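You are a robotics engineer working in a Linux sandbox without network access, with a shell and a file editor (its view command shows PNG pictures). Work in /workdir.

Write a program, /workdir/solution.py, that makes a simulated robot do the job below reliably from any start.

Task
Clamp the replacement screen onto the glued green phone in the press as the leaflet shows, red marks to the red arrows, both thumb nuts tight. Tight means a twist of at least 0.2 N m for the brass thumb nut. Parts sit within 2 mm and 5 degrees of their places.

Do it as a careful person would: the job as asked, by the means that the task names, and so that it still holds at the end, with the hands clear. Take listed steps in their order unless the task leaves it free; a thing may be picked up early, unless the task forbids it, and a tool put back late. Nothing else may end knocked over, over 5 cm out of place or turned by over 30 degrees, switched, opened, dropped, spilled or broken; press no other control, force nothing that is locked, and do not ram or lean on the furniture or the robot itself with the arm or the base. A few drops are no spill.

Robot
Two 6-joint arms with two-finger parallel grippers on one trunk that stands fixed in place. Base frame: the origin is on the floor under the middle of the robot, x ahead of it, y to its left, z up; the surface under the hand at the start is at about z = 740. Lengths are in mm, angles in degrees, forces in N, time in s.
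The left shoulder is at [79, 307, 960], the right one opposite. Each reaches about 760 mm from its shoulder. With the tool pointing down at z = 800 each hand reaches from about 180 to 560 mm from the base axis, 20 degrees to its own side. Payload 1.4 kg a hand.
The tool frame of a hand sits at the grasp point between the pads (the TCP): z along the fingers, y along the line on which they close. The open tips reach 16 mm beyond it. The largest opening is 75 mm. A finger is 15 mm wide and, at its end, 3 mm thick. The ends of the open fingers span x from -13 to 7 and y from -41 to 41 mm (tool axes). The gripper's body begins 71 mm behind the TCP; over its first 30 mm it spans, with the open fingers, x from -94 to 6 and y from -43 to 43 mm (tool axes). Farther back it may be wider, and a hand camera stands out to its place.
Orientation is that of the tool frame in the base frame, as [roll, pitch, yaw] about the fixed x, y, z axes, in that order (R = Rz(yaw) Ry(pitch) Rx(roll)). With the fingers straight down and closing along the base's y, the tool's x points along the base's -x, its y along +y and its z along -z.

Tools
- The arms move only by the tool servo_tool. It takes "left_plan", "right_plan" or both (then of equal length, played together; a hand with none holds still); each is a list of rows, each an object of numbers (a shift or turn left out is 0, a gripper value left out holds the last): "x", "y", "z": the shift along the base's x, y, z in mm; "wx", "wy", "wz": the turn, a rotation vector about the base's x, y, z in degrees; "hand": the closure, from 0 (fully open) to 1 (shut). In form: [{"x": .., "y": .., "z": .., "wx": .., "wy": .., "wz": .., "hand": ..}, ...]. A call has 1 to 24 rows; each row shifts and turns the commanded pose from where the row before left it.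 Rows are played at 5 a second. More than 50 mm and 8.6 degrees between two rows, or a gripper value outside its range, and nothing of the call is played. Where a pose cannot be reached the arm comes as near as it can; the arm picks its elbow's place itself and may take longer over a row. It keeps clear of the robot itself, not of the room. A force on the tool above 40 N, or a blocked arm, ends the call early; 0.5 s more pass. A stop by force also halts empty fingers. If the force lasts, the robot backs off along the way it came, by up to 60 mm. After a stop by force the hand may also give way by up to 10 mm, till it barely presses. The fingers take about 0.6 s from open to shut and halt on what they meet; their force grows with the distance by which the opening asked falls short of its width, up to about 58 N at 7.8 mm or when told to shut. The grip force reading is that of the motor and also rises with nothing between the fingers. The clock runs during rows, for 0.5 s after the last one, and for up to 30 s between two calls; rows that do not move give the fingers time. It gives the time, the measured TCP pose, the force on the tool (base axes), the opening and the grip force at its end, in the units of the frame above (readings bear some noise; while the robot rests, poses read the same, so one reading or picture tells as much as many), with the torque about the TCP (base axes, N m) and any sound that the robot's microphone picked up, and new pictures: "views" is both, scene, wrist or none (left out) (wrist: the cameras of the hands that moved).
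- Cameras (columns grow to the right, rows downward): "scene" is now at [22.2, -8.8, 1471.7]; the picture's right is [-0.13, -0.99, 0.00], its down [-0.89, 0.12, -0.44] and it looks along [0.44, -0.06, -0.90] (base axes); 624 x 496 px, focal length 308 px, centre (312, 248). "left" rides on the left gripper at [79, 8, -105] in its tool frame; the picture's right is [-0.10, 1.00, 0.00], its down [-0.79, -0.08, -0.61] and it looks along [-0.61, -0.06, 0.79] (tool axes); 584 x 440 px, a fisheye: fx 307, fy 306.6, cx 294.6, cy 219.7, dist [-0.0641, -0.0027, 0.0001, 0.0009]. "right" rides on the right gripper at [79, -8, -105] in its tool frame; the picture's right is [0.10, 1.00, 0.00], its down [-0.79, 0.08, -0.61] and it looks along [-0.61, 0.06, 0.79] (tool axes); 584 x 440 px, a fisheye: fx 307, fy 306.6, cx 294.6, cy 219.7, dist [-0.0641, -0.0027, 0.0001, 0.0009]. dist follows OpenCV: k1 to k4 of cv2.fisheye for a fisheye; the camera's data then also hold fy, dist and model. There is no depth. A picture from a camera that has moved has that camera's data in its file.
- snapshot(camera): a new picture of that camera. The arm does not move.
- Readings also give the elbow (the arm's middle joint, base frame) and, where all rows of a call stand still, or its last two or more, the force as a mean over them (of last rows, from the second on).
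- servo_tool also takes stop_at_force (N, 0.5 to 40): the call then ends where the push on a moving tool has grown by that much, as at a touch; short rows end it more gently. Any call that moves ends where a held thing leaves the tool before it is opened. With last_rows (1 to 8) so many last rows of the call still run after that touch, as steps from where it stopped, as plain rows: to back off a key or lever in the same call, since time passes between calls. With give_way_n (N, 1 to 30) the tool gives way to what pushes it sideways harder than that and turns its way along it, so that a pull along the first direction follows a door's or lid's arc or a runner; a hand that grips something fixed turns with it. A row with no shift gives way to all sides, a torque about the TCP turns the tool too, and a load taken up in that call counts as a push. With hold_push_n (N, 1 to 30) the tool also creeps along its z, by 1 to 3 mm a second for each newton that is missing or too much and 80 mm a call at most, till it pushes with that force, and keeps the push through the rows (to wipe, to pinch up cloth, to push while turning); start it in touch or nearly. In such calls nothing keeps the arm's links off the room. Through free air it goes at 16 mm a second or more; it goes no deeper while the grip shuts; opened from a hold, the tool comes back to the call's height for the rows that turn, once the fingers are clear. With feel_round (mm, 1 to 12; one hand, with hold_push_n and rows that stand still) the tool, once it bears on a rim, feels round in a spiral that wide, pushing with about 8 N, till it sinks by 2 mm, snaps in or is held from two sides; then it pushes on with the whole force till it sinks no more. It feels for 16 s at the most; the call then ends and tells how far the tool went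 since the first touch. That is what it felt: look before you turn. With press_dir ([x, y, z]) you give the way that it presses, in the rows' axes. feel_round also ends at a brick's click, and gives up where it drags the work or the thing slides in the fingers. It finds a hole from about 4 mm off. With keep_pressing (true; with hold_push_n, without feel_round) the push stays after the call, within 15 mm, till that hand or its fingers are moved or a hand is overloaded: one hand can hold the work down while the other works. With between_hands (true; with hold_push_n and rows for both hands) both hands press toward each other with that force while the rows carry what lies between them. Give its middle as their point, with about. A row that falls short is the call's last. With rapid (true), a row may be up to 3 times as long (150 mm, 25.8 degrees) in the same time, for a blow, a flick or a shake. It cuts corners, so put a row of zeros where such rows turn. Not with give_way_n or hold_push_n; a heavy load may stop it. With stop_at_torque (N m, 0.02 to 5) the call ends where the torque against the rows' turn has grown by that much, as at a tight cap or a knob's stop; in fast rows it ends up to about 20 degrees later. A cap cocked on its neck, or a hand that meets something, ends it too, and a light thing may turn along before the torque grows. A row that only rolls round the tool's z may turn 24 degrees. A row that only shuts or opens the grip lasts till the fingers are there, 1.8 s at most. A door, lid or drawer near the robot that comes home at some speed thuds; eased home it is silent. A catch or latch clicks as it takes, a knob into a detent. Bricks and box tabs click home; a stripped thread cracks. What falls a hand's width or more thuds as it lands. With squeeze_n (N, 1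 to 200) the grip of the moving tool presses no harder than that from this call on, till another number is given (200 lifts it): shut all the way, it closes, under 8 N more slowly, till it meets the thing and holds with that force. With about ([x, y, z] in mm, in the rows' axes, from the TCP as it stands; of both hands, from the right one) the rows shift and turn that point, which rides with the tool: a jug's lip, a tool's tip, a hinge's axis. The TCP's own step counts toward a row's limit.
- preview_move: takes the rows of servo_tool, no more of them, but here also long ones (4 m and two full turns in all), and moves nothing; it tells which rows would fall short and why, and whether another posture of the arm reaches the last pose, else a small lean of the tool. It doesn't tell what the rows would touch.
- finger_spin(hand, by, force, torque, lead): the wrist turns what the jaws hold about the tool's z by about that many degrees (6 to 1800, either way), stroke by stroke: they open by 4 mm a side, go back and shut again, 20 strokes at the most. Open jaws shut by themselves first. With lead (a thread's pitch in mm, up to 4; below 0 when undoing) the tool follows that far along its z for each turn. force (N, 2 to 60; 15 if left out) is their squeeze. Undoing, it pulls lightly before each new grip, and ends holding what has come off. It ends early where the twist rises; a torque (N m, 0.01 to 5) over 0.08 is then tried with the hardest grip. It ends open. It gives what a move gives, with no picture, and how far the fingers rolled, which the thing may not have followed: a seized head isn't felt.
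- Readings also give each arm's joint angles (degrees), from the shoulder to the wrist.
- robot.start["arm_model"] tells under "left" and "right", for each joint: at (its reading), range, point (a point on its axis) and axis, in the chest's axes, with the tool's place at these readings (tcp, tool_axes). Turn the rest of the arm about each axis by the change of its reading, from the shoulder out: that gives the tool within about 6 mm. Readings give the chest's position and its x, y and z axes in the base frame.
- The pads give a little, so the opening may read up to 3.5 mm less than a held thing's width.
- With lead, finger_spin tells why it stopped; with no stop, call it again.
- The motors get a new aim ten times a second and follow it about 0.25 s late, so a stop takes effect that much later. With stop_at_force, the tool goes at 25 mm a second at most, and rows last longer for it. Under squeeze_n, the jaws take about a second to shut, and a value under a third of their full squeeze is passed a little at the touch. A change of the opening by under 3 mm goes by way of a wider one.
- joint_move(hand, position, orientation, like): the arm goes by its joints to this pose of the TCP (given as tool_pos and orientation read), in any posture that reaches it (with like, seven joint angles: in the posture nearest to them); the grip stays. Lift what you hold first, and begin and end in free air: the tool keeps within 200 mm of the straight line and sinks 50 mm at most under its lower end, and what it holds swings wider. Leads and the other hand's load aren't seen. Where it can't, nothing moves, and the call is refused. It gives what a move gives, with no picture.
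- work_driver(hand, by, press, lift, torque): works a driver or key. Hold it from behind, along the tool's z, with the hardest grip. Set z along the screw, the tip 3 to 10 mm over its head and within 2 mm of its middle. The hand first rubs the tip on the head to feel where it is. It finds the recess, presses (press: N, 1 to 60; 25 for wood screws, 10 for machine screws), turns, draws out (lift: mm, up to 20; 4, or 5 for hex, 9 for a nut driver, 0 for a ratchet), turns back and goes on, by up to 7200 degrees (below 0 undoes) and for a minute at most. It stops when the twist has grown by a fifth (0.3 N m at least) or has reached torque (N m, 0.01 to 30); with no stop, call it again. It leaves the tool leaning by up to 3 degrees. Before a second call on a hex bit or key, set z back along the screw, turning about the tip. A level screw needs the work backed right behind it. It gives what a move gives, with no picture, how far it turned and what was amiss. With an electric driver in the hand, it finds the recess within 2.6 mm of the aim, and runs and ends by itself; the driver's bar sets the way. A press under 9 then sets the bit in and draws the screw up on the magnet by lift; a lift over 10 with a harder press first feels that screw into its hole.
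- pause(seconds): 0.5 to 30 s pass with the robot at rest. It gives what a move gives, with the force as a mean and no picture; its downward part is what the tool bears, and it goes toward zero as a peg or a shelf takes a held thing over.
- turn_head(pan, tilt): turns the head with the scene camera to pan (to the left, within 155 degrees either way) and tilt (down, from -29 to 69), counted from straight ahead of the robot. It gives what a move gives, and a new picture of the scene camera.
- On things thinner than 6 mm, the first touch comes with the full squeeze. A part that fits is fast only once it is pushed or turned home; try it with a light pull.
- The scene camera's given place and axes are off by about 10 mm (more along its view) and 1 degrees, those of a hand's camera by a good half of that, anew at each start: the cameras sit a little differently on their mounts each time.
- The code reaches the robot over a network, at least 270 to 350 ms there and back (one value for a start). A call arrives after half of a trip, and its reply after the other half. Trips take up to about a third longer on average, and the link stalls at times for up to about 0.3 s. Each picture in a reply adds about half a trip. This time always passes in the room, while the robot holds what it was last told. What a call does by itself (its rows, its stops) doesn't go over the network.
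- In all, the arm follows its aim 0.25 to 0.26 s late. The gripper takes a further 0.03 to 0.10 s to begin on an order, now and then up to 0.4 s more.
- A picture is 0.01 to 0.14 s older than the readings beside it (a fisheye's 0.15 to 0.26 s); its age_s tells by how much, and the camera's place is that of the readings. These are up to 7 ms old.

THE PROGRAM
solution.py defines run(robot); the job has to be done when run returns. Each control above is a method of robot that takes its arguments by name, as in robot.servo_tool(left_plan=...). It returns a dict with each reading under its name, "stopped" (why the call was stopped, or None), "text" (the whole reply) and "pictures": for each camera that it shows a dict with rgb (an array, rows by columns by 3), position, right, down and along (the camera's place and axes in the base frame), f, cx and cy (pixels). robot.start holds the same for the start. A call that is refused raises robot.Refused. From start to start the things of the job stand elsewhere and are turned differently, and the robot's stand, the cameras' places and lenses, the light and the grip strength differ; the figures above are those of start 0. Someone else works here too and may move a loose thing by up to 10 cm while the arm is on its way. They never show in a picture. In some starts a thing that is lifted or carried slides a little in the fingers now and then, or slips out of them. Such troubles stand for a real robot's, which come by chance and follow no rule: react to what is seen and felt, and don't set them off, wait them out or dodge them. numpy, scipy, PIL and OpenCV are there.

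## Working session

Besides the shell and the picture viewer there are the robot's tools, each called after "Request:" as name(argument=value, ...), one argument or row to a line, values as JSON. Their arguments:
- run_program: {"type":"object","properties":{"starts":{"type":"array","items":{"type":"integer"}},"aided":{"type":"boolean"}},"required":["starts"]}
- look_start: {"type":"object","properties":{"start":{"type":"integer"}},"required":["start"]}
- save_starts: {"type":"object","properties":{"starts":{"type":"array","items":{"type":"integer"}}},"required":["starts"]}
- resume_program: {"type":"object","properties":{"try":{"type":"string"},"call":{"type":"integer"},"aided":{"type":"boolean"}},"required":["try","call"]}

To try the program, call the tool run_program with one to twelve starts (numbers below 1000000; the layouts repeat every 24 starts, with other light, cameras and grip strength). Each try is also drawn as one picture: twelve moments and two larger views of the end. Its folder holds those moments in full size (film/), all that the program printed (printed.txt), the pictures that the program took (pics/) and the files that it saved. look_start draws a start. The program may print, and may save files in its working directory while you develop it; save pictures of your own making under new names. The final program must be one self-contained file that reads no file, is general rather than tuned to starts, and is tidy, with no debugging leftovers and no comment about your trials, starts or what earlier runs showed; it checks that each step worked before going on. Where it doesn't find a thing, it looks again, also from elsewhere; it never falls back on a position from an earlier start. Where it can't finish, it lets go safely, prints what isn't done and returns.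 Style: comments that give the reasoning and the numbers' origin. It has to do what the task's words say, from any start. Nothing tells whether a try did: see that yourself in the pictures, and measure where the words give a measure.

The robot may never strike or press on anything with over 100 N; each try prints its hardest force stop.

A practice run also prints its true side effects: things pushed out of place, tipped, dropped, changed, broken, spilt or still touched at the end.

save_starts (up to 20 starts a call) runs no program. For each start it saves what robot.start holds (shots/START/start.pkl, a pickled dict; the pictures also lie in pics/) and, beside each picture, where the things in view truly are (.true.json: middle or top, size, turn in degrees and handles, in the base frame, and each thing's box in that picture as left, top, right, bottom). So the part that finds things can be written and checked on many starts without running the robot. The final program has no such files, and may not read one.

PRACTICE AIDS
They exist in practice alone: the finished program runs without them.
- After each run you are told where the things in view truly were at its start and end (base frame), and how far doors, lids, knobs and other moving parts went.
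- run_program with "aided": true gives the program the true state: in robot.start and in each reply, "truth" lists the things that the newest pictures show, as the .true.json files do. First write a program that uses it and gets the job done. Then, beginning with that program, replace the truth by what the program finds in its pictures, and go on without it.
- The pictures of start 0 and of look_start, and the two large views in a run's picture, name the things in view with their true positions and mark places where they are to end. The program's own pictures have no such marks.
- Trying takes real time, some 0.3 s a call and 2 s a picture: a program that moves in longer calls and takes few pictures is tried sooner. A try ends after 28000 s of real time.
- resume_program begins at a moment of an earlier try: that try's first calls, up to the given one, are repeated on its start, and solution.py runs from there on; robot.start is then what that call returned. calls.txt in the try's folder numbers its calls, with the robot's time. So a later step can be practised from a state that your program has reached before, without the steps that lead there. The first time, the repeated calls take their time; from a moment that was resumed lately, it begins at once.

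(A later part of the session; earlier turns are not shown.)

```bash
cd /workdir && cat src/50_job.py
```

```text
# ---------------------------------------------------------------- finding and handling things

# Per part: the board it waits on and how far up that board (mm); its top over the press's when in
# place; how far it slides down brackets or studs; how far the fingertips reach down its side; the
# height over its place at which it is let go; the squeeze (N). The fingertips reach below the thin
# screen and have to stay over the phone's rim, so the screen is let go a little higher.
Part = namedtuple('Part', 'board row top guide depth gap squeeze')
PARTS = {PHONE: Part(GREY_BOARD, -46, 7, 4, 5.5, .5, 30),
         SCREEN: Part(GREY_BOARD, 50, 7.5, 0, 3.3, 3.8, 20),
         PAD: Part(BLACK_BOARD, -4, 13, 0, 4.6, 2, 20),
         PLATE: Part(BLACK_BOARD, 84, PLATE_TOP, STUD_TOP - 13, 6.3, 1, 40)}
NUT_DEPTH = 8.0                         # of the fingertips, down a nut's knurled head, 10.5 mm high
NUT_SLIDE = 9.0                         # of a nut down its stud, before the thread takes
NUT_LEAD = 1.0                          # of the M6 thread, per turn
FREE = (10, 10, 10, 4, 4, 4)            # how far (mm, degrees) a fit may stray when nothing is known,
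LYING = (10, 10, .3, .4, .4, 4)         # when the thing's plane is known,
UPRIGHT = (10, 10, .1, .1, .1, .1)      # for a stud,
GRIPPED = (6, .15, 6, 3, 8, 3)          # and when it sits between the pads


class Bench(Body):
    """Knows where things are, and picks them up and sets them down."""

    def __init__(self, robot):
        super().__init__(robot)
        self.places = {}                # the last known pose of the press, the boards and the parts
        self.nuts = []                  # the poses of the nuts that lie loose
        self.stack = {}                 # the parts in the press, with their poses in its frame
        self.on_stud = {}               # per arm whose stud has its nut: the degrees that it has been turned
        self.pulled = {}                # how far each board has been shifted
        self.setbacks = 0               # after each, first looks are taken from another place

    def park(self, *arms):
        """Beside the boards, where the scene camera sees past the arms."""
        for arm in arms:
            spot = arm.anchor @ shift(250, 470 * arm.side, 880)
            arm.rise().go(pinch(spot, 0, arm.bearing(spot))).wait()

    def stud(self, arm):
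        """The top of the stud on an arm's side."""
        studs = [self.places[PRESS] @ shift(x, 0, STUD_TOP) for x in (-STUD_X, STUD_X)]
        return shift(*max(studs, key=lambda stud: stud[1, 3] * arm.side)[:3, 3])

    def nut_top(self, arm):
        """How far the nut on an arm's stud stands over that stud."""
        return max(-NUT_SLIDE - self.on_stud[arm] / 360 * NUT_LEAD, PLATE_TOP - STUD_TOP) + NUT_HEIGHT

    def other(self, arm):
        return self.left if arm is self.right else self.right

    def arm_for(self, place):
        return min(self.arms, key=lambda arm: apart(arm.foot, place))

    def ground(self, place):
        """The height of the table, or of what covers it there."""
        tops = [(shape, self.places[shape]) for shape in (GREY_BOARD, BLACK_BOARD, PRESS)]
        tops += [(shape, self.places[PRESS] @ seat) for shape, seat in self.stack.items()]
        return max([top[2, 3] for shape, top in tops if outside(hull_of(shape.at(top)), place) < 4], default=TABLE)

    def survey(self):
        """Finds all that lies loose with the scene camera, from other head poses if need be."""
        for pan, tilt in np.roll([(0, 58), (-12, 54), (12, 62)], -self.setbacks, 0).tolist():
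            picture = Picture(self.take(self.robot.turn_head(pan=pan, tilt=tilt))['pictures']['scene'])
            missing = self.find_things(picture)
            if not missing:
                return
        raise Trouble(f'the {missing.name} is nowhere to be seen')

    def find_things(self, picture):
        """Notes the places of the things in a scene picture; gives the first that isn't there."""
        camera = picture.camera

        def find(shape, middle, height, reach, least):
            plane = inv(camera) @ shift(*middle[:2, 3], height)
            _, seen = picture.search(shape, plane, reach, np.arange(-180, 180, 5), 2.5)
            score, seen = picture.search(shape, seen, (8, 8), np.arange(-3, 4), 1.5, (.97, .985, 1, 1.015, 1.03))
            seen[:3, 3] *= (height - camera[2, 3]) / (camera[2, :3] @ seen[:3, 3])
            where = level(camera @ seen, height)
            if shape not in (PRESS, PHONE, SCREEN) and where[1, 0] > 0:     # both ends are alike
                where = where @ turn('z', 180)
            if score > least:
                self.places[shape] = where
            return score > least

        if not find(PRESS, shift(500), PRESS_TOP, (280, 400), .25):
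            return PRESS
        loose = [shape for shape in PARTS if shape not in self.stack]
        for shape in loose:
            board = PARTS[shape].board
            # A part that is needed later may lie hidden under one that has slipped out of the fingers.
            if not find(shape, shift(500), RIB_TOP + shape.height, (280, 600), .25):
                if shape is loose[0] or shape not in self.places:
                    return shape
            if not find(board, self.places.get(board, self.places[shape]), BOARD_TOP, (130, 130), .4):
                return board
        covers = [shape.at(inv(camera) @ self.places[shape]) for shape in loose]
        covers += [NUT.at(inv(camera) @ over(self.stud(arm), self.nut_top(arm))) for arm in self.on_stud]
        spots = [camera @ seen for _, seen in picture.nut_spots(inv(camera) @ shift(500, 0, TABLE + 13), (320, 600), covers)]
        spots = [spot for spot in spots if apart(self.arm_for(spot).foot, spot) < 740 and abs(spot[1, 3]) < 580]
        self.nuts = []
        for spot in spots[:2 - len(self.on_stud)]:      # it lies on the highest thing in its line of sight
            tops = np.array([PRESS_TOP + PLATE_TOP, PRESS_TOP, BOARD_TOP, TABLE]) + NUT_HEIGHT
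            places = [shift(*on_plane(shift(z=top - 2), camera, spot), top) for top in tops]
            self.nuts.append(next(nut for nut in places if self.ground(nut) > nut[2, 3] - NUT_HEIGHT - 2))
        return NUT if len(self.nuts) + len(self.on_stud) < 2 else None

    def vantage(self, arm, tool):
        """The pose for a first look at a thing, varied with each setback."""
        varied = tool @ shift(*[(0, 0, 0), (10, 20, -10), (10, -20, -10), (20, 0, -25)][self.setbacks % 4])
        return aloft(varied if arm.reaches(varied) else tool)

    def look(self, arm):
        """Plays what is queued and takes the hand's picture, once the arm has come to rest."""
        if arm.rows:
            arm.wait()
        self.play()
        return self.picture(arm.name)

    def see(self, arm, picture, shape, guess, reach=6, stray=FREE, covers=()):
        """Fits a thing that lies within `reach` mm of the guess in a hand's picture."""
        covers = arm.covers() + [carry(inv(arm.camera), cloud) for cloud in covers]
        expected, wide, metal = inv(arm.camera) @ guess, reach > 10, shape in (NUT, NUT_TOP, STUD)
        yaws = (0,) if metal else np.arange(-12, 13, 3) if wide else (-3, -1.5, 0, 1.5, 3)
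        eye = inv(expected)[:3, 3]
        pattern = nut_shape(eye[:2] / eye[2] * NUT_HEAD) if shape is NUT else shape

        def search(*scales):
            return picture.search(pattern, expected, (reach, reach), yaws, 1.5 if wide else .8, scales, covers)[1]

        starts, passes = [search(1)], [(5, 4, 3, 2, 2)] + [(10, 7, 5, 4, 3, 2, 2)] * wide
        if wide and stray is FREE:      # it may lie higher, lower or aslant
            starts += [search(.92, .96), search(1.04, 1.08, 1.14)]
            starts += [starts[0] @ turn(axis, by) for axis in 'xy' for by in (-12, 12)]
        fit = max((picture.fit(shape, start, expected if stray is GRIPPED else start, np.diag(np.square(stray)), covers, reaches)
                   for start in starts for reaches in passes), key=lambda fit: fit.hits)
        self.note(arm, picture, shape, guess, fit, 0)  #DEV
        if fit.share < (.4 if metal or shape is PLATE_RIM else .55) or fit.hits < .15 * len(shape.points):
            raise Trouble(f'the {shape.name} is not where it was expected')
        return fit

    def see_press(self, arm, picture, reach=6, covers=()):
        press = self.places[PRESS]
        covers = [arm.load.at(arm.tool @ arm.held)] if arm.load else list(covers)
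        if PLATE in self.stack:         # it hides the brackets, and gives the place less exactly
            covers += [NUT.at(over(self.stud(side), self.nut_top(side))) for side in self.on_stud if reach <= 10]
            fit = self.see(arm, picture, PLATE_RIM, over(press, PLATE_TOP), max(reach, 25), LYING, covers)
            seen = fit.seen @ shift(z=-PLATE_TOP)
        else:
            covers += [shape.at(press @ seat) for shape, seat in self.stack.items() if reach <= 10]
            fit = self.see(arm, picture, PRESS, press, reach, covers=covers)
            arm.learn(PRESS, fit, PRESS_TOP)
            seen = fit.seen
        self.agree(arm, arm.camera @ seen)
        return arm.camera @ seen

    def agree(self, arm, press):
        """An arm's own idea of a place is off by up to 15 mm, so it is tied to the press."""
        arm.anchor = shift(*(self.places[PRESS] - press)[:2, 3]) @ arm.anchor
        self.places[PRESS] = flat(*self.places[PRESS][:3, 3], yaw_of(press))

    def see_part(self, arm, picture, shape, guess, reach):
        """The pose of a loose part. One that lies flat on its ribs also tells the arm its posture."""
        fit = self.see(arm, picture, shape, guess, reach)
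        where = arm.camera @ fit.seen
        if abs(where[2, 3] - shape.height - RIB_TOP) < 4 and tilt_of(where) < 3 and self.ground(where) == BOARD_TOP:
            arm.learn(shape, fit, RIB_TOP + shape.height)
            return level(arm.camera @ fit.seen)
        return level(where) if tilt_of(where) < 2 else where

    def see_nut(self, arm, picture, guess, reach, shape=NUT):
        fit = self.see(arm, picture, shape, flat(*guess[:3, 3], direction(arm.camera, guess)), reach, LYING)
        return shift(*(arm.camera @ fit.seen)[:2, 3], guess[2, 3])

    def see_load(self, arm, picture, reach=6):
        """Measures how the held thing sits in the fingers."""
        guess = arm.tool @ shift(y=-arm.held[1, 3]) @ arm.held
        # A nut is too small to show its distance.
        shape, stray = (NUT_TOP, LYING) if arm.load is NUT else (arm.load, GRIPPED)
        arm.held = arm.mount @ self.see(arm, picture, shape, guess, reach, stray).seen

    def grasp(self, arm, tool, shape, where, squeeze):
        """Closes the fingers on a thing, from just above it, and lifts it."""
        self.settle(arm.go(tool, .15).wait(), tool, 2, .7 if shape is SCREEN else 1)
        arm.open_to(0, 3)
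        self.play(squeeze_n=squeeze)
        if not arm.grips(shape.width):
            raise Trouble(f'the fingers shut to {arm.opening:.0f} mm, not on the {shape.name}')
        arm.load, arm.held, arm.taken_from = shape, inv(arm.tool) @ where, where
        arm.rise()

    def let_go(self, arm):
        arm.open_to(arm.opening + 20, 3).rise()
        arm.load = None

    def grip_on(self, arm, shape, where, tilt):
        """A tool pose across a part's middle, camera to the arm's own side; None if out of reach."""
        options = itertools.product((0, 3, -3, 6, -6, 9, -9, 12, -12), (0, 1.5, -1.5, 3, -3))
        for twist, lean in sorted(options, key=lambda option: abs(option[0]) + 3 * abs(option[1])):
            tool = pinch(where, PARTS[shape].depth, 90 - 90 * arm.side + twist, tilt, lean)
            if arm.reaches(tool):
                return tool

    def reach_out(self, arm, depth, *places):
        """The least outward tilt with which a hand gets to all these places."""
        for tilt in range(0, 52, 3):
            if arm.reaches(*[pinch(place, depth, arm.bearing(place), tilt) for place in places], margin=10 - tilt / 7):
                return tilt
        return np.inf

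    def pick_nut(self, arm, nut, tilt):
        """Picks up a loose nut, with the tool tilted outward by at least that much."""
        where = nut
        arm.open_to(45)
        for above, reach in ((60, 45), (18, 8)):
            tilt = max(tilt, self.reach_out(arm, NUT_DEPTH, where))
            if tilt == np.inf:
                raise Trouble('a nut lies out of reach')
            tool = over(pinch(where, NUT_DEPTH, arm.bearing(where), tilt), above)
            arm.travel(self.vantage(arm, tool)) if reach > 10 else arm.go(tool, .5)
            where = self.see_nut(arm, self.look(arm), where, reach)
        where = where @ turn('z', arm.bearing(where))
        self.grasp(arm, pinch(where, NUT_DEPTH, 0, tilt), NUT, where, 50)
        self.nuts = [other for other in self.nuts if other is not nut]

    def set_down(self, arm, place):
        """Lays the held thing on the table, a board or its ribs."""
        tool = place @ inv(arm.held)
        self.settle(arm.travel(over(tool, 12)).go(over(tool, .5), .1).wait(), over(tool, .5), 3, 1.5, 3)
        self.let_go(arm)
        self.play()

    def shelve_nut(self, nut):
        """Moves a nut that is in the way, or far out, to the free front of the black board."""
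        board = self.places[BLACK_BOARD]
        arm, others = self.arm_for(board), [other for other in self.nuts if other is not nut]
        spots = [shift(*carry(board, (x, y, NUT_HEIGHT))) for x, y in ((0, -85), (-80, -70), (80, -70))]
        spot = next(spot for spot in spots if all(apart(spot, other) > 50 for other in others))
        self.pick_nut(arm, nut, self.reach_out(arm, NUT_DEPTH, spot))
        self.set_down(arm, self.facing(arm, spot))
        self.nuts.append(spot)

    def facing(self, arm, place):
        """A pose for the held nut at a place, turned so that the tool points away from the arm's foot."""
        return place @ turn('z', arm.bearing(place) - yaw_of(inv(arm.held)) - 180)

    def clear_way(self, *clouds):
        """Takes the loose nuts out of the area that these point clouds span."""
        for nut in list(self.nuts):
            if self.ground(nut) == TABLE and outside(hull_of(*clouds), nut) < NUT_RADIUS + 12:
                self.shelve_nut(nut)

    def drag(self, arms, move):
        """Shifts what these hands grip, and lets go. Gives the shift that was made."""
        starts, way = {arm: arm.tool for arm in arms}, move[:2, 3]
        asked = made = np.zeros(2)
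        # A hand that trails far, or has to push with twice what the loaded press takes, has met something.
        while (way - made) @ way > 3 * np.linalg.norm(way) and np.linalg.norm(asked - made) < 55:
            asked = asked + (way - made) * min(.6, 9 / np.linalg.norm(way - made))
            for arm in arms:
                aim = arm.solve(shift(*asked) @ starts[arm])[0]
                aim[3:5] += (arm.aim - arm.joints)[3:5]     # the wrist yields by 5 mm a newton, which is made up for
                arm.aim_at(np.clip(aim, -JOINT_LIMITS, JOINT_LIMITS), 1)
            self.play()
            made = np.mean([(arm.tool - starts[arm])[:2, 3] for arm in arms], 0)
            print('drag', way, asked, made, [arm.force for arm in arms], [round((arm.tool - starts[arm])[2, 3]) for arm in arms])  #DEV
            if max(np.linalg.norm(arm.force[:2]) for arm in arms) > 22:
                break
        for arm in arms:        # unloaded first, or the hands would jump when they open
            arm.slacken().wait()
        self.play()
        made = np.mean([(arm.tool - starts[arm])[:2, 3] for arm in arms], 0)
        for arm in arms:
            arm.slacken().open_to(45, 3).rise()
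        self.play()
        return shift(*made)
```

```bash
cd /workdir && cat src/60_steps.py src/70_run.py
```

```text
# ---------------------------------------------------------------- the job

# The twist (N m) that a nut must resist beyond the arm's own friction: twice the 0.2 that is asked,
# since that friction scatters by up to 0.1. The hardest grip holds up to about 0.8.
TIGHT = .42


class Job(Bench):
    def __init__(self, robot):
        super().__init__(robot)
        self.home = None                # where the press stood at first
        self.friction = {arm: [] for arm in self.arms}      # the twists read while the nuts ran free
        self.clamped = False

    def work(self):
        """Does whatever is still to do, from a fresh look at the bench."""
        self.free_hands()
        self.orient()
        for shape in PARTS:
            if shape not in self.stack:
                self.lay(shape)
        for arm in (self.right, self.left):
            if arm not in self.on_stud:
                self.put_nut_on(arm)
        if not self.clamped:
            self.clamp()
        self.tidy_up()

    def undone(self):
        steps = [f'the {shape.name} is not in the press' for shape in PARTS if shape not in self.stack]
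        steps += [f'the {arm.name} stud has no nut' for arm in self.arms if arm not in self.on_stud]
        return steps + ['the press or a board is not back in its place' if self.clamped else 'the nuts are not tight']

    def free_hands(self):
        """What is still held goes back to where it was taken from."""
        self.play()
        for arm in self.arms:
            if arm.load and arm.grips(arm.load.width):
                self.set_down(arm, arm.taken_from)
            elif arm.load or arm.opening < 70:
                self.let_go(arm)
        self.park(*self.arms)
        self.play()

    def orient(self):
        """Finds the things, and tunes both hands' cameras on their fingers and on the press."""
        self.survey()
        if self.home is None:
            self.home = self.places[PRESS]
            for arm in self.arms:
                pictures = Picture(self.robot.start['pictures'][arm.name]), self.picture(arm.name)
                arm.mount = inv(max(map(arm.find_mount, pictures), key=lambda fit: fit.hits).seen)
        for arm in self.arms:
            arm.open_to(75).travel(self.vantage(arm, self.on_stud_pose(arm, -55)))
        for arm in self.arms:
            self.see_press(arm, self.look(arm), 85)

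    # -------- the press is drawn to where both arms can work on it, and pushed back at the end

    def on_stud_pose(self, arm, depth, *others):
        stud = self.stud(arm)
        tilt = self.reach_out(arm, depth, stud, *others) + 3
        if tilt == np.inf:
            raise Trouble('the press stands out of reach')
        # Upright hands stay parallel, since their bodies would meet beyond the studs.
        return pinch(stud, depth, arm.bearing(stud) * min(1, tilt / 30), tilt)

    def slide_press(self, goal):
        """Both hands take the press by its studs, or by the nuts on them."""
        move, top = shift(*(goal - self.places[PRESS])[:2, 3]), max([PARTS[shape].top for shape in self.stack], default=0)

        def tool(arm):
            depth = NUT_DEPTH - self.nut_top(arm) if arm in self.on_stud else min(20, STUD_TOP - top - 3)
            return self.on_stud_pose(arm, depth, move @ self.stud(arm))

        for arm in self.arms:
            arm.open_to(45).travel(aloft(tool(arm)))
        tools = {}
        for arm in self.arms:       # each hand goes by its own view of the press
            self.see_press(arm, self.look(arm), 30)
            tools[arm] = tool(arm)
        for arm in self.arms:
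            arm.travel(tools[arm]).wait()
        for arm in self.arms:
            self.settle(arm, tools[arm], 2, 2)
        for arm in self.arms:
            arm.open_to(0, 4)
        self.play(squeeze_n=200 if self.stack else 35)
        if not all(arm.grips(NUT.width if arm in self.on_stud else 6) for arm in self.arms):
            raise Trouble('a hand has missed its stud')
        self.places[PRESS] = self.drag(self.arms, move) @ self.places[PRESS]
        for arm in self.arms:
            self.see_press(arm, self.look(arm), 15)
        if apart(self.places[PRESS], goal) > 15:
            raise Trouble('the press has not come along')

    def tidy_up(self):
        """What was drawn near goes back, to within 2 or 3 cm of where it stood."""
        away = (self.places[PRESS] - self.home)[:2, 3]
        if np.linalg.norm(away) > 38:
            self.slide_press(shift(*away * 20 / np.linalg.norm(away)) @ self.home)
        for board, move in list(self.pulled.items()):
            if apart(move, np.eye(4)) > 30:
                self.park(self.other(self.arm_for(self.places[board])))
                self.slide_board(board, inv(move))
        self.park(*self.arms)
        self.play()

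    def work_tilt(self, press, margin):
        """The least tilt with which both hands lay parts into a press that stands there, if they
        also reach straight down onto their nuts; else None."""
        studs = {arm: shift(*(press @ inv(self.places[PRESS]) @ self.stud(arm))[:3, 3]) for arm in self.arms}
        if all(arm.reaches(pinch(stud, 0, arm.bearing(stud)), margin=margin) for arm, stud in studs.items()):
            for tilt in (8, 12, 16, 20):
                if all(arm.reaches(pinch(press, 0, 90 - 90 * arm.side, tilt), margin=margin) for arm in self.arms):
                    return tilt

    def draw_press_near(self):
        press = self.places[PRESS]
        if (self.work_tilt(press, 0 if self.stack else 8) or 99) <= 16:
            return
        boards = [hull_of(board.at(self.places[board]), board.at(self.pull_for(shape) @ self.places[board]))
                  for shape, board in ((SCREEN, GREY_BOARD), (PLATE, BLACK_BOARD))]
        # The table is known to go on as far as the nearest thing on it.
        nearest = min([board[:, 0, 0].min() for board in boards] + [nut[0, 3] for nut in self.nuts])
        options = []
        for x, y in itertools.product(np.arange(max(nearest + 15, 370), 500, 10), range(-100, 101, 10)):
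            spot = flat(x, y, PRESS_TOP, yaw_of(self.home))
            tilt = self.work_tilt(spot, 12)
            if tilt:
                way = hull_of(PRESS.at(press), *[PRESS.at(shift(y=aside) @ spot) for aside in (-15, 15)])
                overlap = sum(cv2.intersectConvexConvex(way, board)[0] for board in boards)
                options.append((apart(press, spot) + 6 * tilt + overlap / 5, spot))
        if not options:
            raise Trouble('there is no room for the press within reach')
        spot = min(options, key=lambda option: option[0])[1]
        self.park(*self.arms)
        self.clear_way(PRESS.at(press), PRESS.at(spot))
        self.slide_press(spot)

    # -------- the parts

    def pull_for(self, shape):
        """The shift toward its arm that brings a loose part within reach."""
        where = self.places[shape]
        arm = self.arm_for(self.places[PARTS[shape].board])
        if shape not in self.stack:
            way = (arm.foot - where)[:2, 3] / apart(arm.foot, where)
            for length in range(0, 150, 5):
                if self.grip_on(arm, shape, shift(*way * length) @ where, 12) is not None:
                    return shift(*way * (length + 15 if length else 0))
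        return np.eye(4)

    def slide_board(self, board, move):
        """Shifts a board by a rib of its front row, which is free by then."""
        where = self.places[board]
        arm = self.arm_for(where)
        row = min(part.row for part in PARTS.values() if part.board is board)
        rib = min((flat(x, row, RIB_TOP - BOARD_TOP, 90) for x in (-RIB_X, RIB_X)), key=lambda rib: apart(where @ rib, arm.foot))
        tilt = self.reach_out(arm, 5, *[shift(*(place @ rib)[:3, 3]) for place in (where, move @ where)]) + 3
        arm.open_to(45).travel(aloft(pinch(where @ rib, 5, 0, tilt)))
        fit = self.see(arm, self.look(arm), board, where, 30, LYING)
        where = level(arm.camera @ fit.seen, BOARD_TOP)
        tool = pinch(where @ rib, 5.5, 0, tilt)
        self.settle(arm.open_to(30).travel(over(tool, 12)).go(tool, .15).wait(), tool, 3, 1)
        arm.open_to(0, 3)
        self.play(squeeze_n=30)
        if not arm.grips(RIB_WIDTH):
            raise Trouble(f'the fingers have missed the rib of the {board.name}')
        move, area = self.drag([arm], move), hull_of(board.at(where))
        self.pulled[board] = move @ self.pulled.get(board, np.eye(4))
        self.places[board] = where
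        self.places = {shape: move @ place if outside(area, place) < 0 else place for shape, place in self.places.items()}
        self.nuts = [move @ nut if nut[2, 3] > TABLE + NUT_HEIGHT and outside(area, nut) < 20 else nut for nut in self.nuts]

    def pick_part(self, arm, shape, tilt):
        where = self.places[shape]
        arm.open_to(75)
        for above, reach in ((60, 45), (14, 6)):
            tool = self.grip_on(arm, shape, where, tilt)
            if tool is None:
                return False
            arm.travel(self.vantage(arm, over(tool, above))) if reach > 10 else arm.go(over(tool, above), .5)
            self.places[shape] = where = self.see_part(arm, self.look(arm), shape, where, reach)
        tool = self.grip_on(arm, shape, where, tilt)
        if tool is not None:
            self.grasp(arm, tool, shape, where, PARTS[shape].squeeze)
        return tool is not None

    def check_load(self, arm, picture):
        """Close over the phone the screen's dark rim is lost, so it is fitted only if its marks have moved."""
        if arm.load is SCREEN:
            marks = arm.mount @ self.see(arm, picture, SCREEN_MARKS, arm.tool @ arm.held, 6, LYING).seen
            if np.linalg.norm(carry(marks, (-54, 0, 0)) - carry(arm.held, (-54, 0, 0))) < .5:
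                return
        self.see_load(arm, picture)

    def seat(self, shape):
        """A part's place in the press's frame. The screen goes where the phone has come to lie."""
        return level(self.stack[PHONE] if shape is SCREEN else np.eye(4), PARTS[shape].top)

    def place_part(self, arm, shape):
        part, seat = PARTS[shape], self.seat(shape)

        def tool(above):
            return over(self.places[PRESS] @ seat @ inv(arm.held), above)

        def misfit(reach=6):
            picture = self.look(arm)
            self.see_load(arm, picture, 12) if reach > 6 else self.check_load(arm, picture)
            return inv(self.see_press(arm, picture, reach) @ seat) @ arm.tool @ arm.held

        def worst(off):     # how far the part's ends lie aside
            return max(apart(off @ shift(x), shift(x)) for x in (-shape.length / 2, shape.length / 2))

        def is_in(off):
            return shape.at(off)[:, 2].max() < part.guide - 1.5

        hover, inside = part.guide + 2.5 if part.guide else part.gap, max(part.guide - 6, 0)
        arm.travel(aloft(tool(hover + 15)))
        misfit(10 if shape is PLATE else 30)
        arm.go(tool(hover + 8), .3)
        misfit()
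        arm.go(tool(hover), .1).wait()
        for attempt in range(10):
            self.settle(arm, tool(hover), .4, 1.5 if part.guide else 1)
            off = misfit()
            print('misfit', to_step(off), worst(off), arm.force)  #DEV
            if worst(off) > .7 + .05 * attempt:
                continue
            if not part.guide:
                break
            self.settle(arm.go(tool(inside), .05).wait(), tool(inside), 3, 2, 1)
            off = misfit()
            print('lowered', to_step(off), shape.at(off)[:, 2].max(), arm.force)  #DEV
            if is_in(off):
                self.settle(arm.go(tool(part.gap), .1).wait(), tool(part.gap), 3, 1.5, 3)
                break
            arm.go(tool(hover + 3)).go(tool(hover), .05).wait()
        else:
            raise Trouble(f'the {shape.name} could not be lined up')
        self.let_go(arm)

    def inspect(self, arm, shape):
        """Whether a part sits within 2 mm and 5 degrees of its place; if so it joins the stack."""
        picture, seat = self.look(arm), self.seat(shape)
        press = self.see_press(arm, picture, covers=[shape.at(self.places[PRESS] @ seat)])
        fit = self.see(arm, picture, *((SCREEN_MARKS, press @ seat, 8, LYING) if shape is SCREEN else (shape, press @ seat, 8)))
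        off = inv(press @ seat) @ arm.camera @ fit.seen
        print('RESULT', shape.name, to_step(off))  #DEV
        if apart(off, np.eye(4)) < 2 and off[2, 3] < 2 and max(tilt_of(off), abs(yaw_of(off))) < 5:
            self.stack[shape] = seat @ level(off, 0)
        return shape in self.stack

    def lay(self, shape):
        board = PARTS[shape].board
        arm = self.arm_for(self.places[board])
        self.draw_press_near()
        self.park(self.other(arm))
        tilt = next((tilt for tilt in (8, 12, 16) if arm.reaches(pinch(self.places[PRESS], 0, 90 - 90 * arm.side, tilt), margin=8)), 20)
        if apart(self.places[shape], self.places[PRESS]) < 8:       # left there by an earlier attempt
            arm.open_to(75).travel(aloft(pinch(self.places[PRESS], 0, 90 - 90 * arm.side, tilt)))
            if self.inspect(arm, shape):
                return
        for _ in range(3):
            if self.pick_part(arm, shape, tilt):
                self.place_part(arm, shape)
                if not self.inspect(arm, shape):
                    raise Trouble(f'the {shape.name} has not settled in its place')
                return
            move = self.pull_for(shape)
            self.clear_way(board.at(self.places[board]), board.at(move @ self.places[board]))
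            self.slide_board(board, move)
        raise Trouble(f'the {shape.name} lies out of reach')

    # -------- the nuts

    def put_nut_on(self, side):
        """Sets a loose nut on the stud on one arm's side."""
        self.draw_press_near()
        stud = self.stud(side)

        def easiest():
            return min(((self.reach_out(arm, NUT_DEPTH, nut, stud), apart(nut, stud), arm, nut)
                        for arm in self.arms for nut in self.nuts), key=lambda way: (way[0], way[2] is not side, way[1]))

        if easiest()[0] > 25:
            self.park(self.left)
            self.shelve_nut(easiest()[3])
        tilt, _, arm, nut = easiest()
        self.park(self.other(arm))
        self.pick_nut(arm, nut, tilt)
        self.slip_nut_on(arm, side)
        self.let_go(arm)
        self.see_nut(arm, self.look(arm), over(self.stud(side), NUT_HEIGHT - NUT_SLIDE), 6, NUT_TOP)
        self.on_stud[side] = 0

    def see_stud(self, arm, picture, side):
        """The shift from where a stud is thought to stand out of the plate to where it is seen."""
        hole = over(self.stud(side), PLATE_TOP - STUD_TOP)
        edge = hole @ turn('z', direction(arm.camera, hole) - 90) @ shift(y=-4)
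        seen = arm.camera @ self.see(arm, picture, STUD, edge @ turn('x', 90), 8, UPRIGHT).seen
        return edge[:2, :2] @ on_plane(edge, arm.camera, seen)

    def slip_nut_on(self, arm, side):
        """One camera can't tell a higher nut from a farther one. But a nut that has missed rests on the
        stud's tip, at a known height, and then the picture shows by how much it has missed."""
        def tool(above):
            return self.facing(arm, shift(*aim, NUT_HEIGHT + above) @ self.stud(side)) @ inv(arm.held)

        def look():
            picture = self.look(arm)
            self.see_load(arm, picture)
            self.see_press(arm, picture)
            return picture

        def nut_if(above):      # where the nut is beside the stud, if it is that high
            return on_plane(over(self.stud(side), NUT_HEIGHT + above), arm.camera, arm.tool @ arm.held) - stud

        aim = (0, 0)
        arm.travel(tool(20))
        aim = stud = self.see_stud(arm, look(), side)
        # The stud's tapered tip forgives a millimetre; later tries are spread by that much.
        for spread in [(0, 0)] * 3 + [*circle(0, 0, .8, 4), *circle(0, 0, 1.6, 5)]:
            self.settle(arm.go(tool(4), .2).wait(), tool(4), .5, 2)
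            hover = arm.joints
            arm.go(tool(-NUT_SLIDE - 2), .06)
            look()
            sunk = (tool(0) - arm.tool)[2, 3]
            print('hop', sunk, nut_if(0), nut_if(-NUT_SLIDE), arm.force)  #DEV
            if sunk > 6 and np.linalg.norm(nut_if(-NUT_SLIDE)) < .35 * np.linalg.norm(nut_if(0) - nut_if(-NUT_SLIDE)):
                return
            missed = nut_if(0) / max(1, np.linalg.norm(nut_if(0)) / 8)      # farther off, it has slid beside
            aim = aim + (arm.true_tool(hover) - tool(4))[:2, 3] - .8 * missed + spread
            arm.go_joints(hover, .2)
        raise Trouble('a nut would not go onto its stud')

    def on_nut(self, arm, yaw):
        """The upright tool pose on the nut of an arm's stud, turned that far from the wrist's middle."""
        return pinch(self.stud(arm), NUT_DEPTH - self.nut_top(arm), arm.bearing(self.stud(arm)) + yaw)

    def go_to_nut(self, arm):
        self.park(self.other(arm))
        self.play()
        nut = over(self.stud(arm), self.nut_top(arm))
        arm.open_to(45).travel(aloft(self.on_nut(arm, 90 - 25 * (self.setbacks % 3))))
        arm.anchor = shift(*(nut - self.see_nut(arm, self.look(arm), nut, 25, NUT_TOP))[:2, 3]) @ arm.anchor
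        arm.travel(self.on_nut(arm, 90))

    def swing(self, arm, end, step):
        """Turns the tool about the stud. The wrist's roll axis is 44 mm off the fingers, so all joints move."""
        start = wrap(yaw_of(arm.true_tool(arm.goal)) - yaw_of(self.on_nut(arm, 0)))
        for yaw in np.linspace(start, end, int(abs(end - start) / step) + 2)[1:]:
            arm.go(self.on_nut(arm, yaw), 3)
        arm.wait()
        self.play(rapid=True)

    def grip_nut(self, arm, squeeze):
        self.swing(arm, 90, 23)
        self.settle(arm, self.on_nut(arm, 90), 2.5, 2.5, 3)
        arm.open_to(0, 2)
        self.play(squeeze_n=squeeze)
        if not arm.grips(NUT.width):
            raise Trouble('the fingers have missed a nut on its stud')

    def spin_nut(self, arm, turns):
        """Runs a free nut down, half a turn at a time, till it has made so many in all."""
        if self.on_stud[arm] < 360 * turns:
            self.go_to_nut(arm)
        while self.on_stud[arm] < 360 * turns:
            self.grip_nut(arm, 20)
            self.swing(arm, -90, 15.5)
            print('spin', arm.name, arm.torque[2], round((arm.aim - arm.joints)[5], 1), arm.force, arm.opening)  #DEV
            self.friction[arm].append(arm.torque[2])
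            self.on_stud[arm] += 180
            arm.slacken().open_to(45, 2)

    def tighten_nut(self, arm, most):
        """Turns a nut on by so many degrees at most. Gives those it took to be tight, else infinity."""
        self.go_to_nut(arm)
        self.grip_nut(arm, 200)
        turned = twist = 0
        while turned < most and twist < TIGHT:
            # On the plate the twist grows by about 0.01 N m a degree.
            turned = min(most, turned + (6 if turned < 12 or twist > TIGHT / 2 else 12))
            self.swing(arm, 90 - turned, 7)
            twist = arm.torque[2] - np.median(self.friction[arm])
            print(' %d:%.2f/%.1f' % (turned, twist, (arm.aim - arm.joints)[5]), end='')  #DEV
        self.on_stud[arm] += turned
        print(' turns %.2f' % (self.on_stud[arm] / 360), arm.name, arm.force, arm.opening)  #DEV
        arm.slacken().open_to(45, 2)
        return turned if twist >= TIGHT else np.inf

    def clamp(self):
        """The nuts meet the plate after about six turns. They come down by turns, in ever smaller
        steps: one that is far ahead tips the plate, and under such leverage the nuts creep loose."""
        self.draw_press_near()
        for arm, turns in ((self.left, 4.5), (self.right, 5), (self.left, 5.5), (self.right, 5.5)):
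            self.spin_nut(arm, turns)
        took = {arm: np.inf for arm in self.arms}
        for arm in [self.right, self.left] * 10:
            if took[arm] == np.inf or took[self.other(arm)] < np.inf:       # a tight nut waits for the other
                took[arm] = self.tighten_nut(arm, max(90, 5.9 * 360 - self.on_stud[arm]))
            # Done only when both, after a while on their own, prove to be tight still.
            if max(took.values()) <= 18:
                self.clamped = True
                return
        raise Trouble('the nuts do not stay tight')


def run(robot):
    job = Job(robot)
    while job.setbacks < 10:
        try:
            job.work()
            print('The screen is clamped onto the phone and both nuts are tight.')
            return
        except (Trouble, robot.Refused) as trouble:
            print(f'Looking again, since {trouble}.')
            job.setbacks += 1
    try:
        job.free_hands()
    except (Trouble, robot.Refused) as trouble:
        print(f'The hands may not be clear, since {trouble}.')
    print(f"Not done: {'; '.join(job.undone())}.")
```

```bash
cd /workdir && cat dev/build.sh dev/dbg.py dev/e20.py dev/tb.sh dev/sub.py dev/ov.py; cat dev/a28.py dev/a29.py; ls dev runs
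```

```text
#!/bin/bash
# build.sh [state.pkl] : dev build
cd /workdir
(for f in src/[1-8]*.py; do cat $f; echo; done; cat dev/dbg.py; [ -n "$1" ] && python dev/mkstate.py $1; cat dev/${2:-e20}.py) > solution.py
python -m py_compile solution.py && python -m pyflakes solution.py 2>/dev/null | head
# ---- development hooks
import pickle
np.set_printoptions(precision=2,suppress=True,linewidth=170)
_ORDER=[];_LOG=[];_N=[0]
def _note(self,arm,picture,shape,guess,fit,score):
    print(f'  see#{picture.n} {arm.name[0]} {shape.name} score {score:.2f} share {fit.share:.2f} hits {fit.hits:.0f} at',to_step(arm.camera@fit.seen),'vs guess',to_step(inv(guess)@arm.camera@fit.seen),'off',arm.offsets)
    _LOG.append(dict(n=picture.n,arm=arm.name,shape=shape.name,seen=fit.seen,info=fit.information,joints=arm.joints,mount=arm.mount,opening=arm.opening,guess=guess,camera=arm.camera,share=fit.share))
    pickle.dump(_LOG,open('log.pkl','wb'))
Job.note=_note
_pic=Body.picture
def _picture(self,camera):
    p=_pic(self,camera);p.n=_N[0];return p
Body.picture=_picture
class Spy:
    def __init__(s,r):
        s._r=r;s.last={};s.start=r.start;s.Refused=r.Refused
        if not {'left','right'}<=set(r.start.get('pictures') or {}):
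            s.start=s.pause(seconds=.5);s.start['pictures']={c:s.snapshot(camera=c)['pictures'][c] for c in ('left','right')}
    def __getattr__(s,k):
        f=getattr(s._r,k)
        def g(**kw):
            _N[0]+=1;r=f(**kw);s.last={**getattr(s,'last',{}),**r}
            if r.get('pictures'): _ORDER.extend([_N[0]]*len(r['pictures']));pickle.dump(_ORDER,open('order.pkl','wb'))
            extra=[l for l in r.get('text','').split('\n') if l and not l.startswith(('left_','right_','clock','chest','head pan')) and 'joints allow' not in l]
            if k!='snapshot' and (extra or r.get('stopped')): print(f'  !call {_N[0]} {k}',r.get('stopped'),extra)
            return r
        return g
_settle=Body.settle
def _st(self,arm,tool,*a,**k):
    n=_N[0];_settle(self,arm,tool,*a,**k)
    print(f'  settle in {_N[0]-n} calls, to call {_N[0]}',np.r_[arm.tips[:3,3]-carry(tool,FINGERTIP),to_step(arm.tool@inv(tool))[3:]])
Body.settle=_st
def tr(j,tag=''):
    T=j.robot.last.get('truth') or []
    if T: print('  TRUTH',tag,'; '.join('%s %s %d t%d'%(t['name'].split()[-1] if 'board' not in t['name'] else t['name'][:5],','.join('%d'%v for v in t['centre']),t['yaw'],t['tilt']) for t in T if 'leaflet' not in t['name']))
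def save(j,name):
    pickle.dump(dict(arms=[(a.belief,a.doubt,a.mount,a.anchor) for a in j.arms],places={k.name:v for k,v in j.places.items()},stack={k.name:v for k,v in j.stack.items()},pulled={k.name:v for k,v in j.pulled.items()},nuts=j.nuts,on_stud={a.name:v for a,v in j.on_stud.items()},home=j.home,friction={a.name:v for a,v in j.friction.items()},clamped=j.clamped,loads=[(a.load and a.load.name,a.held,a.taken_from) for a in j.arms]),open(name+'.pkl','wb'))
def restore(j,S):
    SH={v.name:v for v in globals().values() if isinstance(v,Shape)}
    for a,s in zip(j.arms,S['arms']): a.belief,a.doubt,a.mount,a.anchor=s;j.retake_aim(a)
    for k in ('places','stack','pulled'): setattr(j,k,{SH[n]:v for n,v in S[k].items()})
    j.friction.update({getattr(j,n):v for n,v in S.get('friction',{}).items()});j.clamped=S.get('clamped',False)
    for a,s in zip(j.arms,S.get('loads',[])): a.load,a.held,a.taken_from=SH.get(s[0]),s[1],s[2]
    j.nuts,j.home=S['nuts'],S['home'];j.on_stud={getattr(j,n):S['on_stud'][n] for n in S['on_stud']}
def _wrap(name):
    f=getattr(Job,name)
    def g(self,*a,**k):
        print('==',name,[getattr(x,'name',None) or (x[:3,3].round().tolist() if hasattr(x,'shape') and x.shape==(4,4) else x) for x in a],'call',_N[0],'t',getattr(self.robot,'last',{}).get('clock'))
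        if name in ('lay','put_nut_on','clamp','tidy_up','free_hands') and self.home is not None: save(self,'s%d'%_N[0])
        try: return f(self,*a,**k)
        finally: tr(self,name)
    setattr(Job,name,g)
for _k in ('orient','survey','slide_press','slide_board','shelve_nut','pick_nut','pick_part','place_part','inspect','put_nut_on','spin_nut','tighten_nut','tidy_up','set_down','lay','clamp','free_hands'): _wrap(_k)
def logged(body):
    def run(robot):
        import sys,traceback
        out=sys.stdout;sys.stdout=open('log.txt','w',buffering=1);msg='ok'
        try: body(Spy(robot))
        except Exception as e: traceback.print_exc(file=sys.stdout);msg='FAIL '+repr(e)[:200]
        sys.stdout=out;print(msg)
    return run
_run=run
_work=Job.work
def _w(self):
    import traceback,sys
    if 'STATE' in globals() and self.home is None: restore(self,STATE)
    try: _work(self)
    except Trouble as t: print('TROUBLE call',_N[0],t,'|',' '.join(f.name for f in traceback.extract_tb(sys.exc_info()[2]) if len(f.name)>2));_TR.append(str(t));self.setbacks+=10*(_TR.count(str(t))>=3);raise
Job.work=_w;_TR=[]
def run(robot):
    def body(r):
        _run(r);r.snapshot(camera='scene');print('END',r.last['clock'],'calls',_N[0])
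    logged(body)(robot)
    print(_TR,[l for l in open('log.txt') if l.startswith(('The screen is','Not done','END'))])
#!/bin/bash
# tb.sh RUN pattern before [nth] [after]: log lines before the nth match
f=$(ls -d /workdir/runs/$1)/log.txt
n=$(grep -n -- "$2" $f | sed -n "${4:-1}p" | cut -d: -f1)
a=$((n-$3)); [ $a -lt 1 ] && a=1
sed -n "${a},$((n+${5:-0}))p" $f | grep -v "^Looking" | sed 's/ off \[.*//; s/score [0-9.]* //; s/ at \[[^]]*\]//; s/  */ /g; s/array//g; s/\[ /[/g' | { if [ -n "$T" ]; then cat; else grep -v TRUTH; fi; } | cut -c1-${W:-200}
def sub(f,a,b):
    f='/workdir/'+f;s=open(f).read();assert s.count(a)==1,(f,a,s.count(a));open(f,'w').write(s.replace(a,b))
def cut(f,a,b,new):
    f='/workdir/'+f;s=open(f).read();i=s.index(a);k=s.index(b,i+1) if b else len(s);open(f,'w').write(s[:i]+new+s[k:])
# usage: ov.py run scale cols crop|- overlay(0/1) n n n
import sys,os
sys.path.insert(0,'/workdir/dev')
from lib import *
def load_run(run):
    d=glob.glob(f'/workdir/runs/{run}')[0];L=pickle.load(open(d+'/log.pkl','rb'))
    return d,L
def load_pic(d,L,n):
    if os.path.exists(f'{d}/p{n}.pkl'): return Picture(pickle.load(open(f'{d}/p{n}.pkl','rb')))
    if os.path.exists(f'{d}/order.pkl'):
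        order=pickle.load(open(f'{d}/order.pkl','rb'));files=[f for f in sorted(glob.glob(d+'/pics/*.png'),key=lambda f:int(os.path.basename(f).split('_')[0])) if '/000_' not in f]
        f=files[order.index(n)-len(order)]
    else:
        ns=sorted({e['n'] for e in L});files=[f for f in sorted(glob.glob(d+'/pics/*.png')) if '/000_' not in f and 'scene' not in f][2:]
        f=files[ns.index(n)]
    j=json.load(open(f[:-3]+'json'));j['rgb']=cv2.imread(f)[:,:,::-1]
    return Picture(j)
SH={v.name:v for v in list(globals().values()) if isinstance(v,Shape)}
if __name__=='__main__':
    d,L=load_run(sys.argv[1]);sc=int(sys.argv[2]);crop=None if sys.argv[4]=='-' else list(map(int,sys.argv[4].split(',')))
    ims=[]
    for n in map(int,sys.argv[6:]):
        p=load_pic(d,L,n)
        im=np.ascontiguousarray(draw(p,[(SH[e['shape']],e['seen']) for e in L if e['n']==n and sys.argv[5]=='1' and e['shape'] in SH],sc,crop));cv2.putText(im,str(n),(3,16),0,.6,(0,255,0),2);ims.append(im)
    H=max(i.shape[0] for i in ims);W=max(i.shape[1] for i in ims)
    tile([cv2.copyMakeBorder(i,0,H-i.shape[0],0,W-i.shape[1],0) for i in ims],int(sys.argv[3]))
import sys,re;sys.path.insert(0,'dev')
from ov import *
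import lib
def loaded(stack,eye,rim):
    def shadow(p): return (p-eye[:3,3])[:,:2]*eye[2,3]/(eye[2,3]-p[:,2:])
    S=np.c_[PRESS.points,PRESS.along,PRESS.mix,PRESS.wall]
    for shape,seat in stack.items():
        area=hull_of(shadow(shape.at(seat)))
        S=S[[outside(area,shift(*s))>1.2 for s in shadow(S[:,:3])]]
    if rim: S=np.r_[S,np.c_[carry(stack[PLATE],PLATE_RIM.points),PLATE_RIM.along,PLATE_RIM.mix,PLATE_RIM.wall]]
    return Shape('press',PRESS.rim,15,S)
S0=pickle.load(open('shots/0/start.pkl','rb'))
class J(Job):
    def __init__(s): pass
    def note(s,arm,picture,shape,guess,fit,sc): s.fit=fit
j=J();ims=[]
for s in (0,2,4,10,11):
    d,L=load_run(f'035_start{s}');lines=open(d+'/log.txt').read().split('\n')
    r=[np.array(re.findall(r'-?\d+\.\d*',l),float) for l in lines if l.startswith('RESULT plate')][-1]
    stack={k:shift(z=PARTS[k].top) for k in PARTS};stack[PLATE]=flat(r[0],r[1],21,r[5])
    last=None
    for i,l in enumerate(lines):
        if l.startswith('hop') and float(l.split()[1])>5:
            n=int(re.search(r'#(\d+)',lines[i-1]).group(1));e0,e1=[e for e in L if e['n']==n][:2]
            arm=Arm(e0['arm'],S0);arm.mount=e0['mount'];arm.opening=e0['opening'];arm.anchor=e1['camera']@inv(arm.camera)
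            p=load_pic(d,L,n);guess=over(e1['guess'],-21);nut=e1['camera']@e0['seen'];out=[]
            for rim in (0,1):
                sh=loaded(stack,inv(guess)@arm.camera,rim)
                try: j.see(arm,p,sh,guess,6,covers=[NUT.at(nut)])
                except Trouble: pass
                f=j.fit;P=arm.camera@f.seen
                xy=on_plane(P@shift(z=STUD_TOP+6),arm.camera,nut);xy[0]-=78*np.sign(xy[0])
                b=direction(inv(P)@arm.camera,inv(P)@nut);rt=turn('z',-b)[:2,:2]@xy
                out+=['%.2f %3d'%(f.share,f.hits),to_step(inv(guess)@P)[2:5],'rad,tan',rt]
                if rim==0 and (last is None or n-last>60): ims.append(draw(p,[(sh,f.seen),(NUT_TOP,e0['seen'])],1));last=n
            print(s,n,l.split()[1][:4],'tilt %d'%(180-tilt_of(arm.tool)),*out)
tile(ims[:9],3)
import sys,re;sys.path.insert(0,'dev')
from ov import *
S0=pickle.load(open('shots/0/start.pkl','rb'))
for s in (0,1,2,4,10,11):
    d,L=load_run(f'035_start{s}')
    for e in L:
        if e['shape']=='nut' and e['share']>.4:
            arm=Arm(e['arm'],S0);arm.mount=e['mount'];arm.opening=e['opening'];arm.anchor=e['camera']@inv(arm.camera)
            p=load_pic(d,L,e['n']);out=[]
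            for z in (1.5,10):
                f=p.fit(NUT,e['seen'],e['seen'],np.diag(np.square([10,10,z,.4,.4,4])),arm.covers(),(5,4,3,2,2))
                out+=['%.2f'%f.share,to_step(inv(e['seen'])@f.seen)[:3]]
            print(s,e['n'],'tilt %2d'%(180-tilt_of(arm.tool)),'%.2f'%e['share'],*out,(e['camera']@e['seen'])[:2,3],(e['camera']@f.seen)[:2,3])
dev:
a1.py
a10.py
a11.py
a12.py
a13.py
a14.py
a15.py
a16.py
a17.py
a18.py
a19.py
a2.py
a20.py
a21.py
a22.py
a23.py
a24.py
a25.py
a26.py
a27.py
a28.py
a29.py
a3.py
a30.py
a4.py
a5.py
a6.py
a7.py
a8.py
a9.py
ba.py
base.py
build.sh
dbg.py
e1.py
e10.py
e11.py
e12.py
e13.py
e14.py
e2.py
e20.py
e21.py
e22.py
e23.py
e3.py
e4.py
e5.py
e6.py
e7.py
e8.py
e9.py
ed1.py
ed2.py
ed3.py
ed4.py
ed5.py
ed6.py
k1.py
k2.py
k3.py
kin.py
l2.sh
lg.sh
lib.py
mkstate.py
mont.py
ov.py
p30.py
p31.py
p32.py
p33.py
p34.py
p35.py
p36.py
p37.py
p38.py
p39.py
p40.py
press0.pkl
show.py
sub.py
surveys.pkl
tb.sh
vis0.py
vis1.py

runs:
002_start1
004_start0
005_start0
006_start0
007_start0
008_start0
008_start3
009_start1
009_start9
010_start0
010_start7
011_start0
012_start0
013_start0
014_start0
015_start0
016_start24
016_start25
016_start26
016_start27
016_start28
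016_start29
016_start30
016_start31
016_start32
016_start33
016_start34
016_start35
017_start36
017_start37
017_start38
017_start39
017_start40
017_start41
017_start42
017_start43
017_start44
017_start45
017_start46
017_start47
018_start0
018_start1
018_start2
018_start6
019_start0
019_start1
019_start2
019_start6
020_start0
020_start1
020_start7
021_start7
022_start7
023_start7
024_start7
025_start7
026_start7
027_start7
028_start7
029_start7
030_start7
031_start7
032_start7
033_start7
034_start7
035_start0
035_start1
035_start10
035_start11
035_start12
035_start2
035_start3
035_start4
035_start5
035_start6
035_start8
035_start9
036_start0
036_start11
036_start5
036_start8
037_start11
037_start5
037_start8
```

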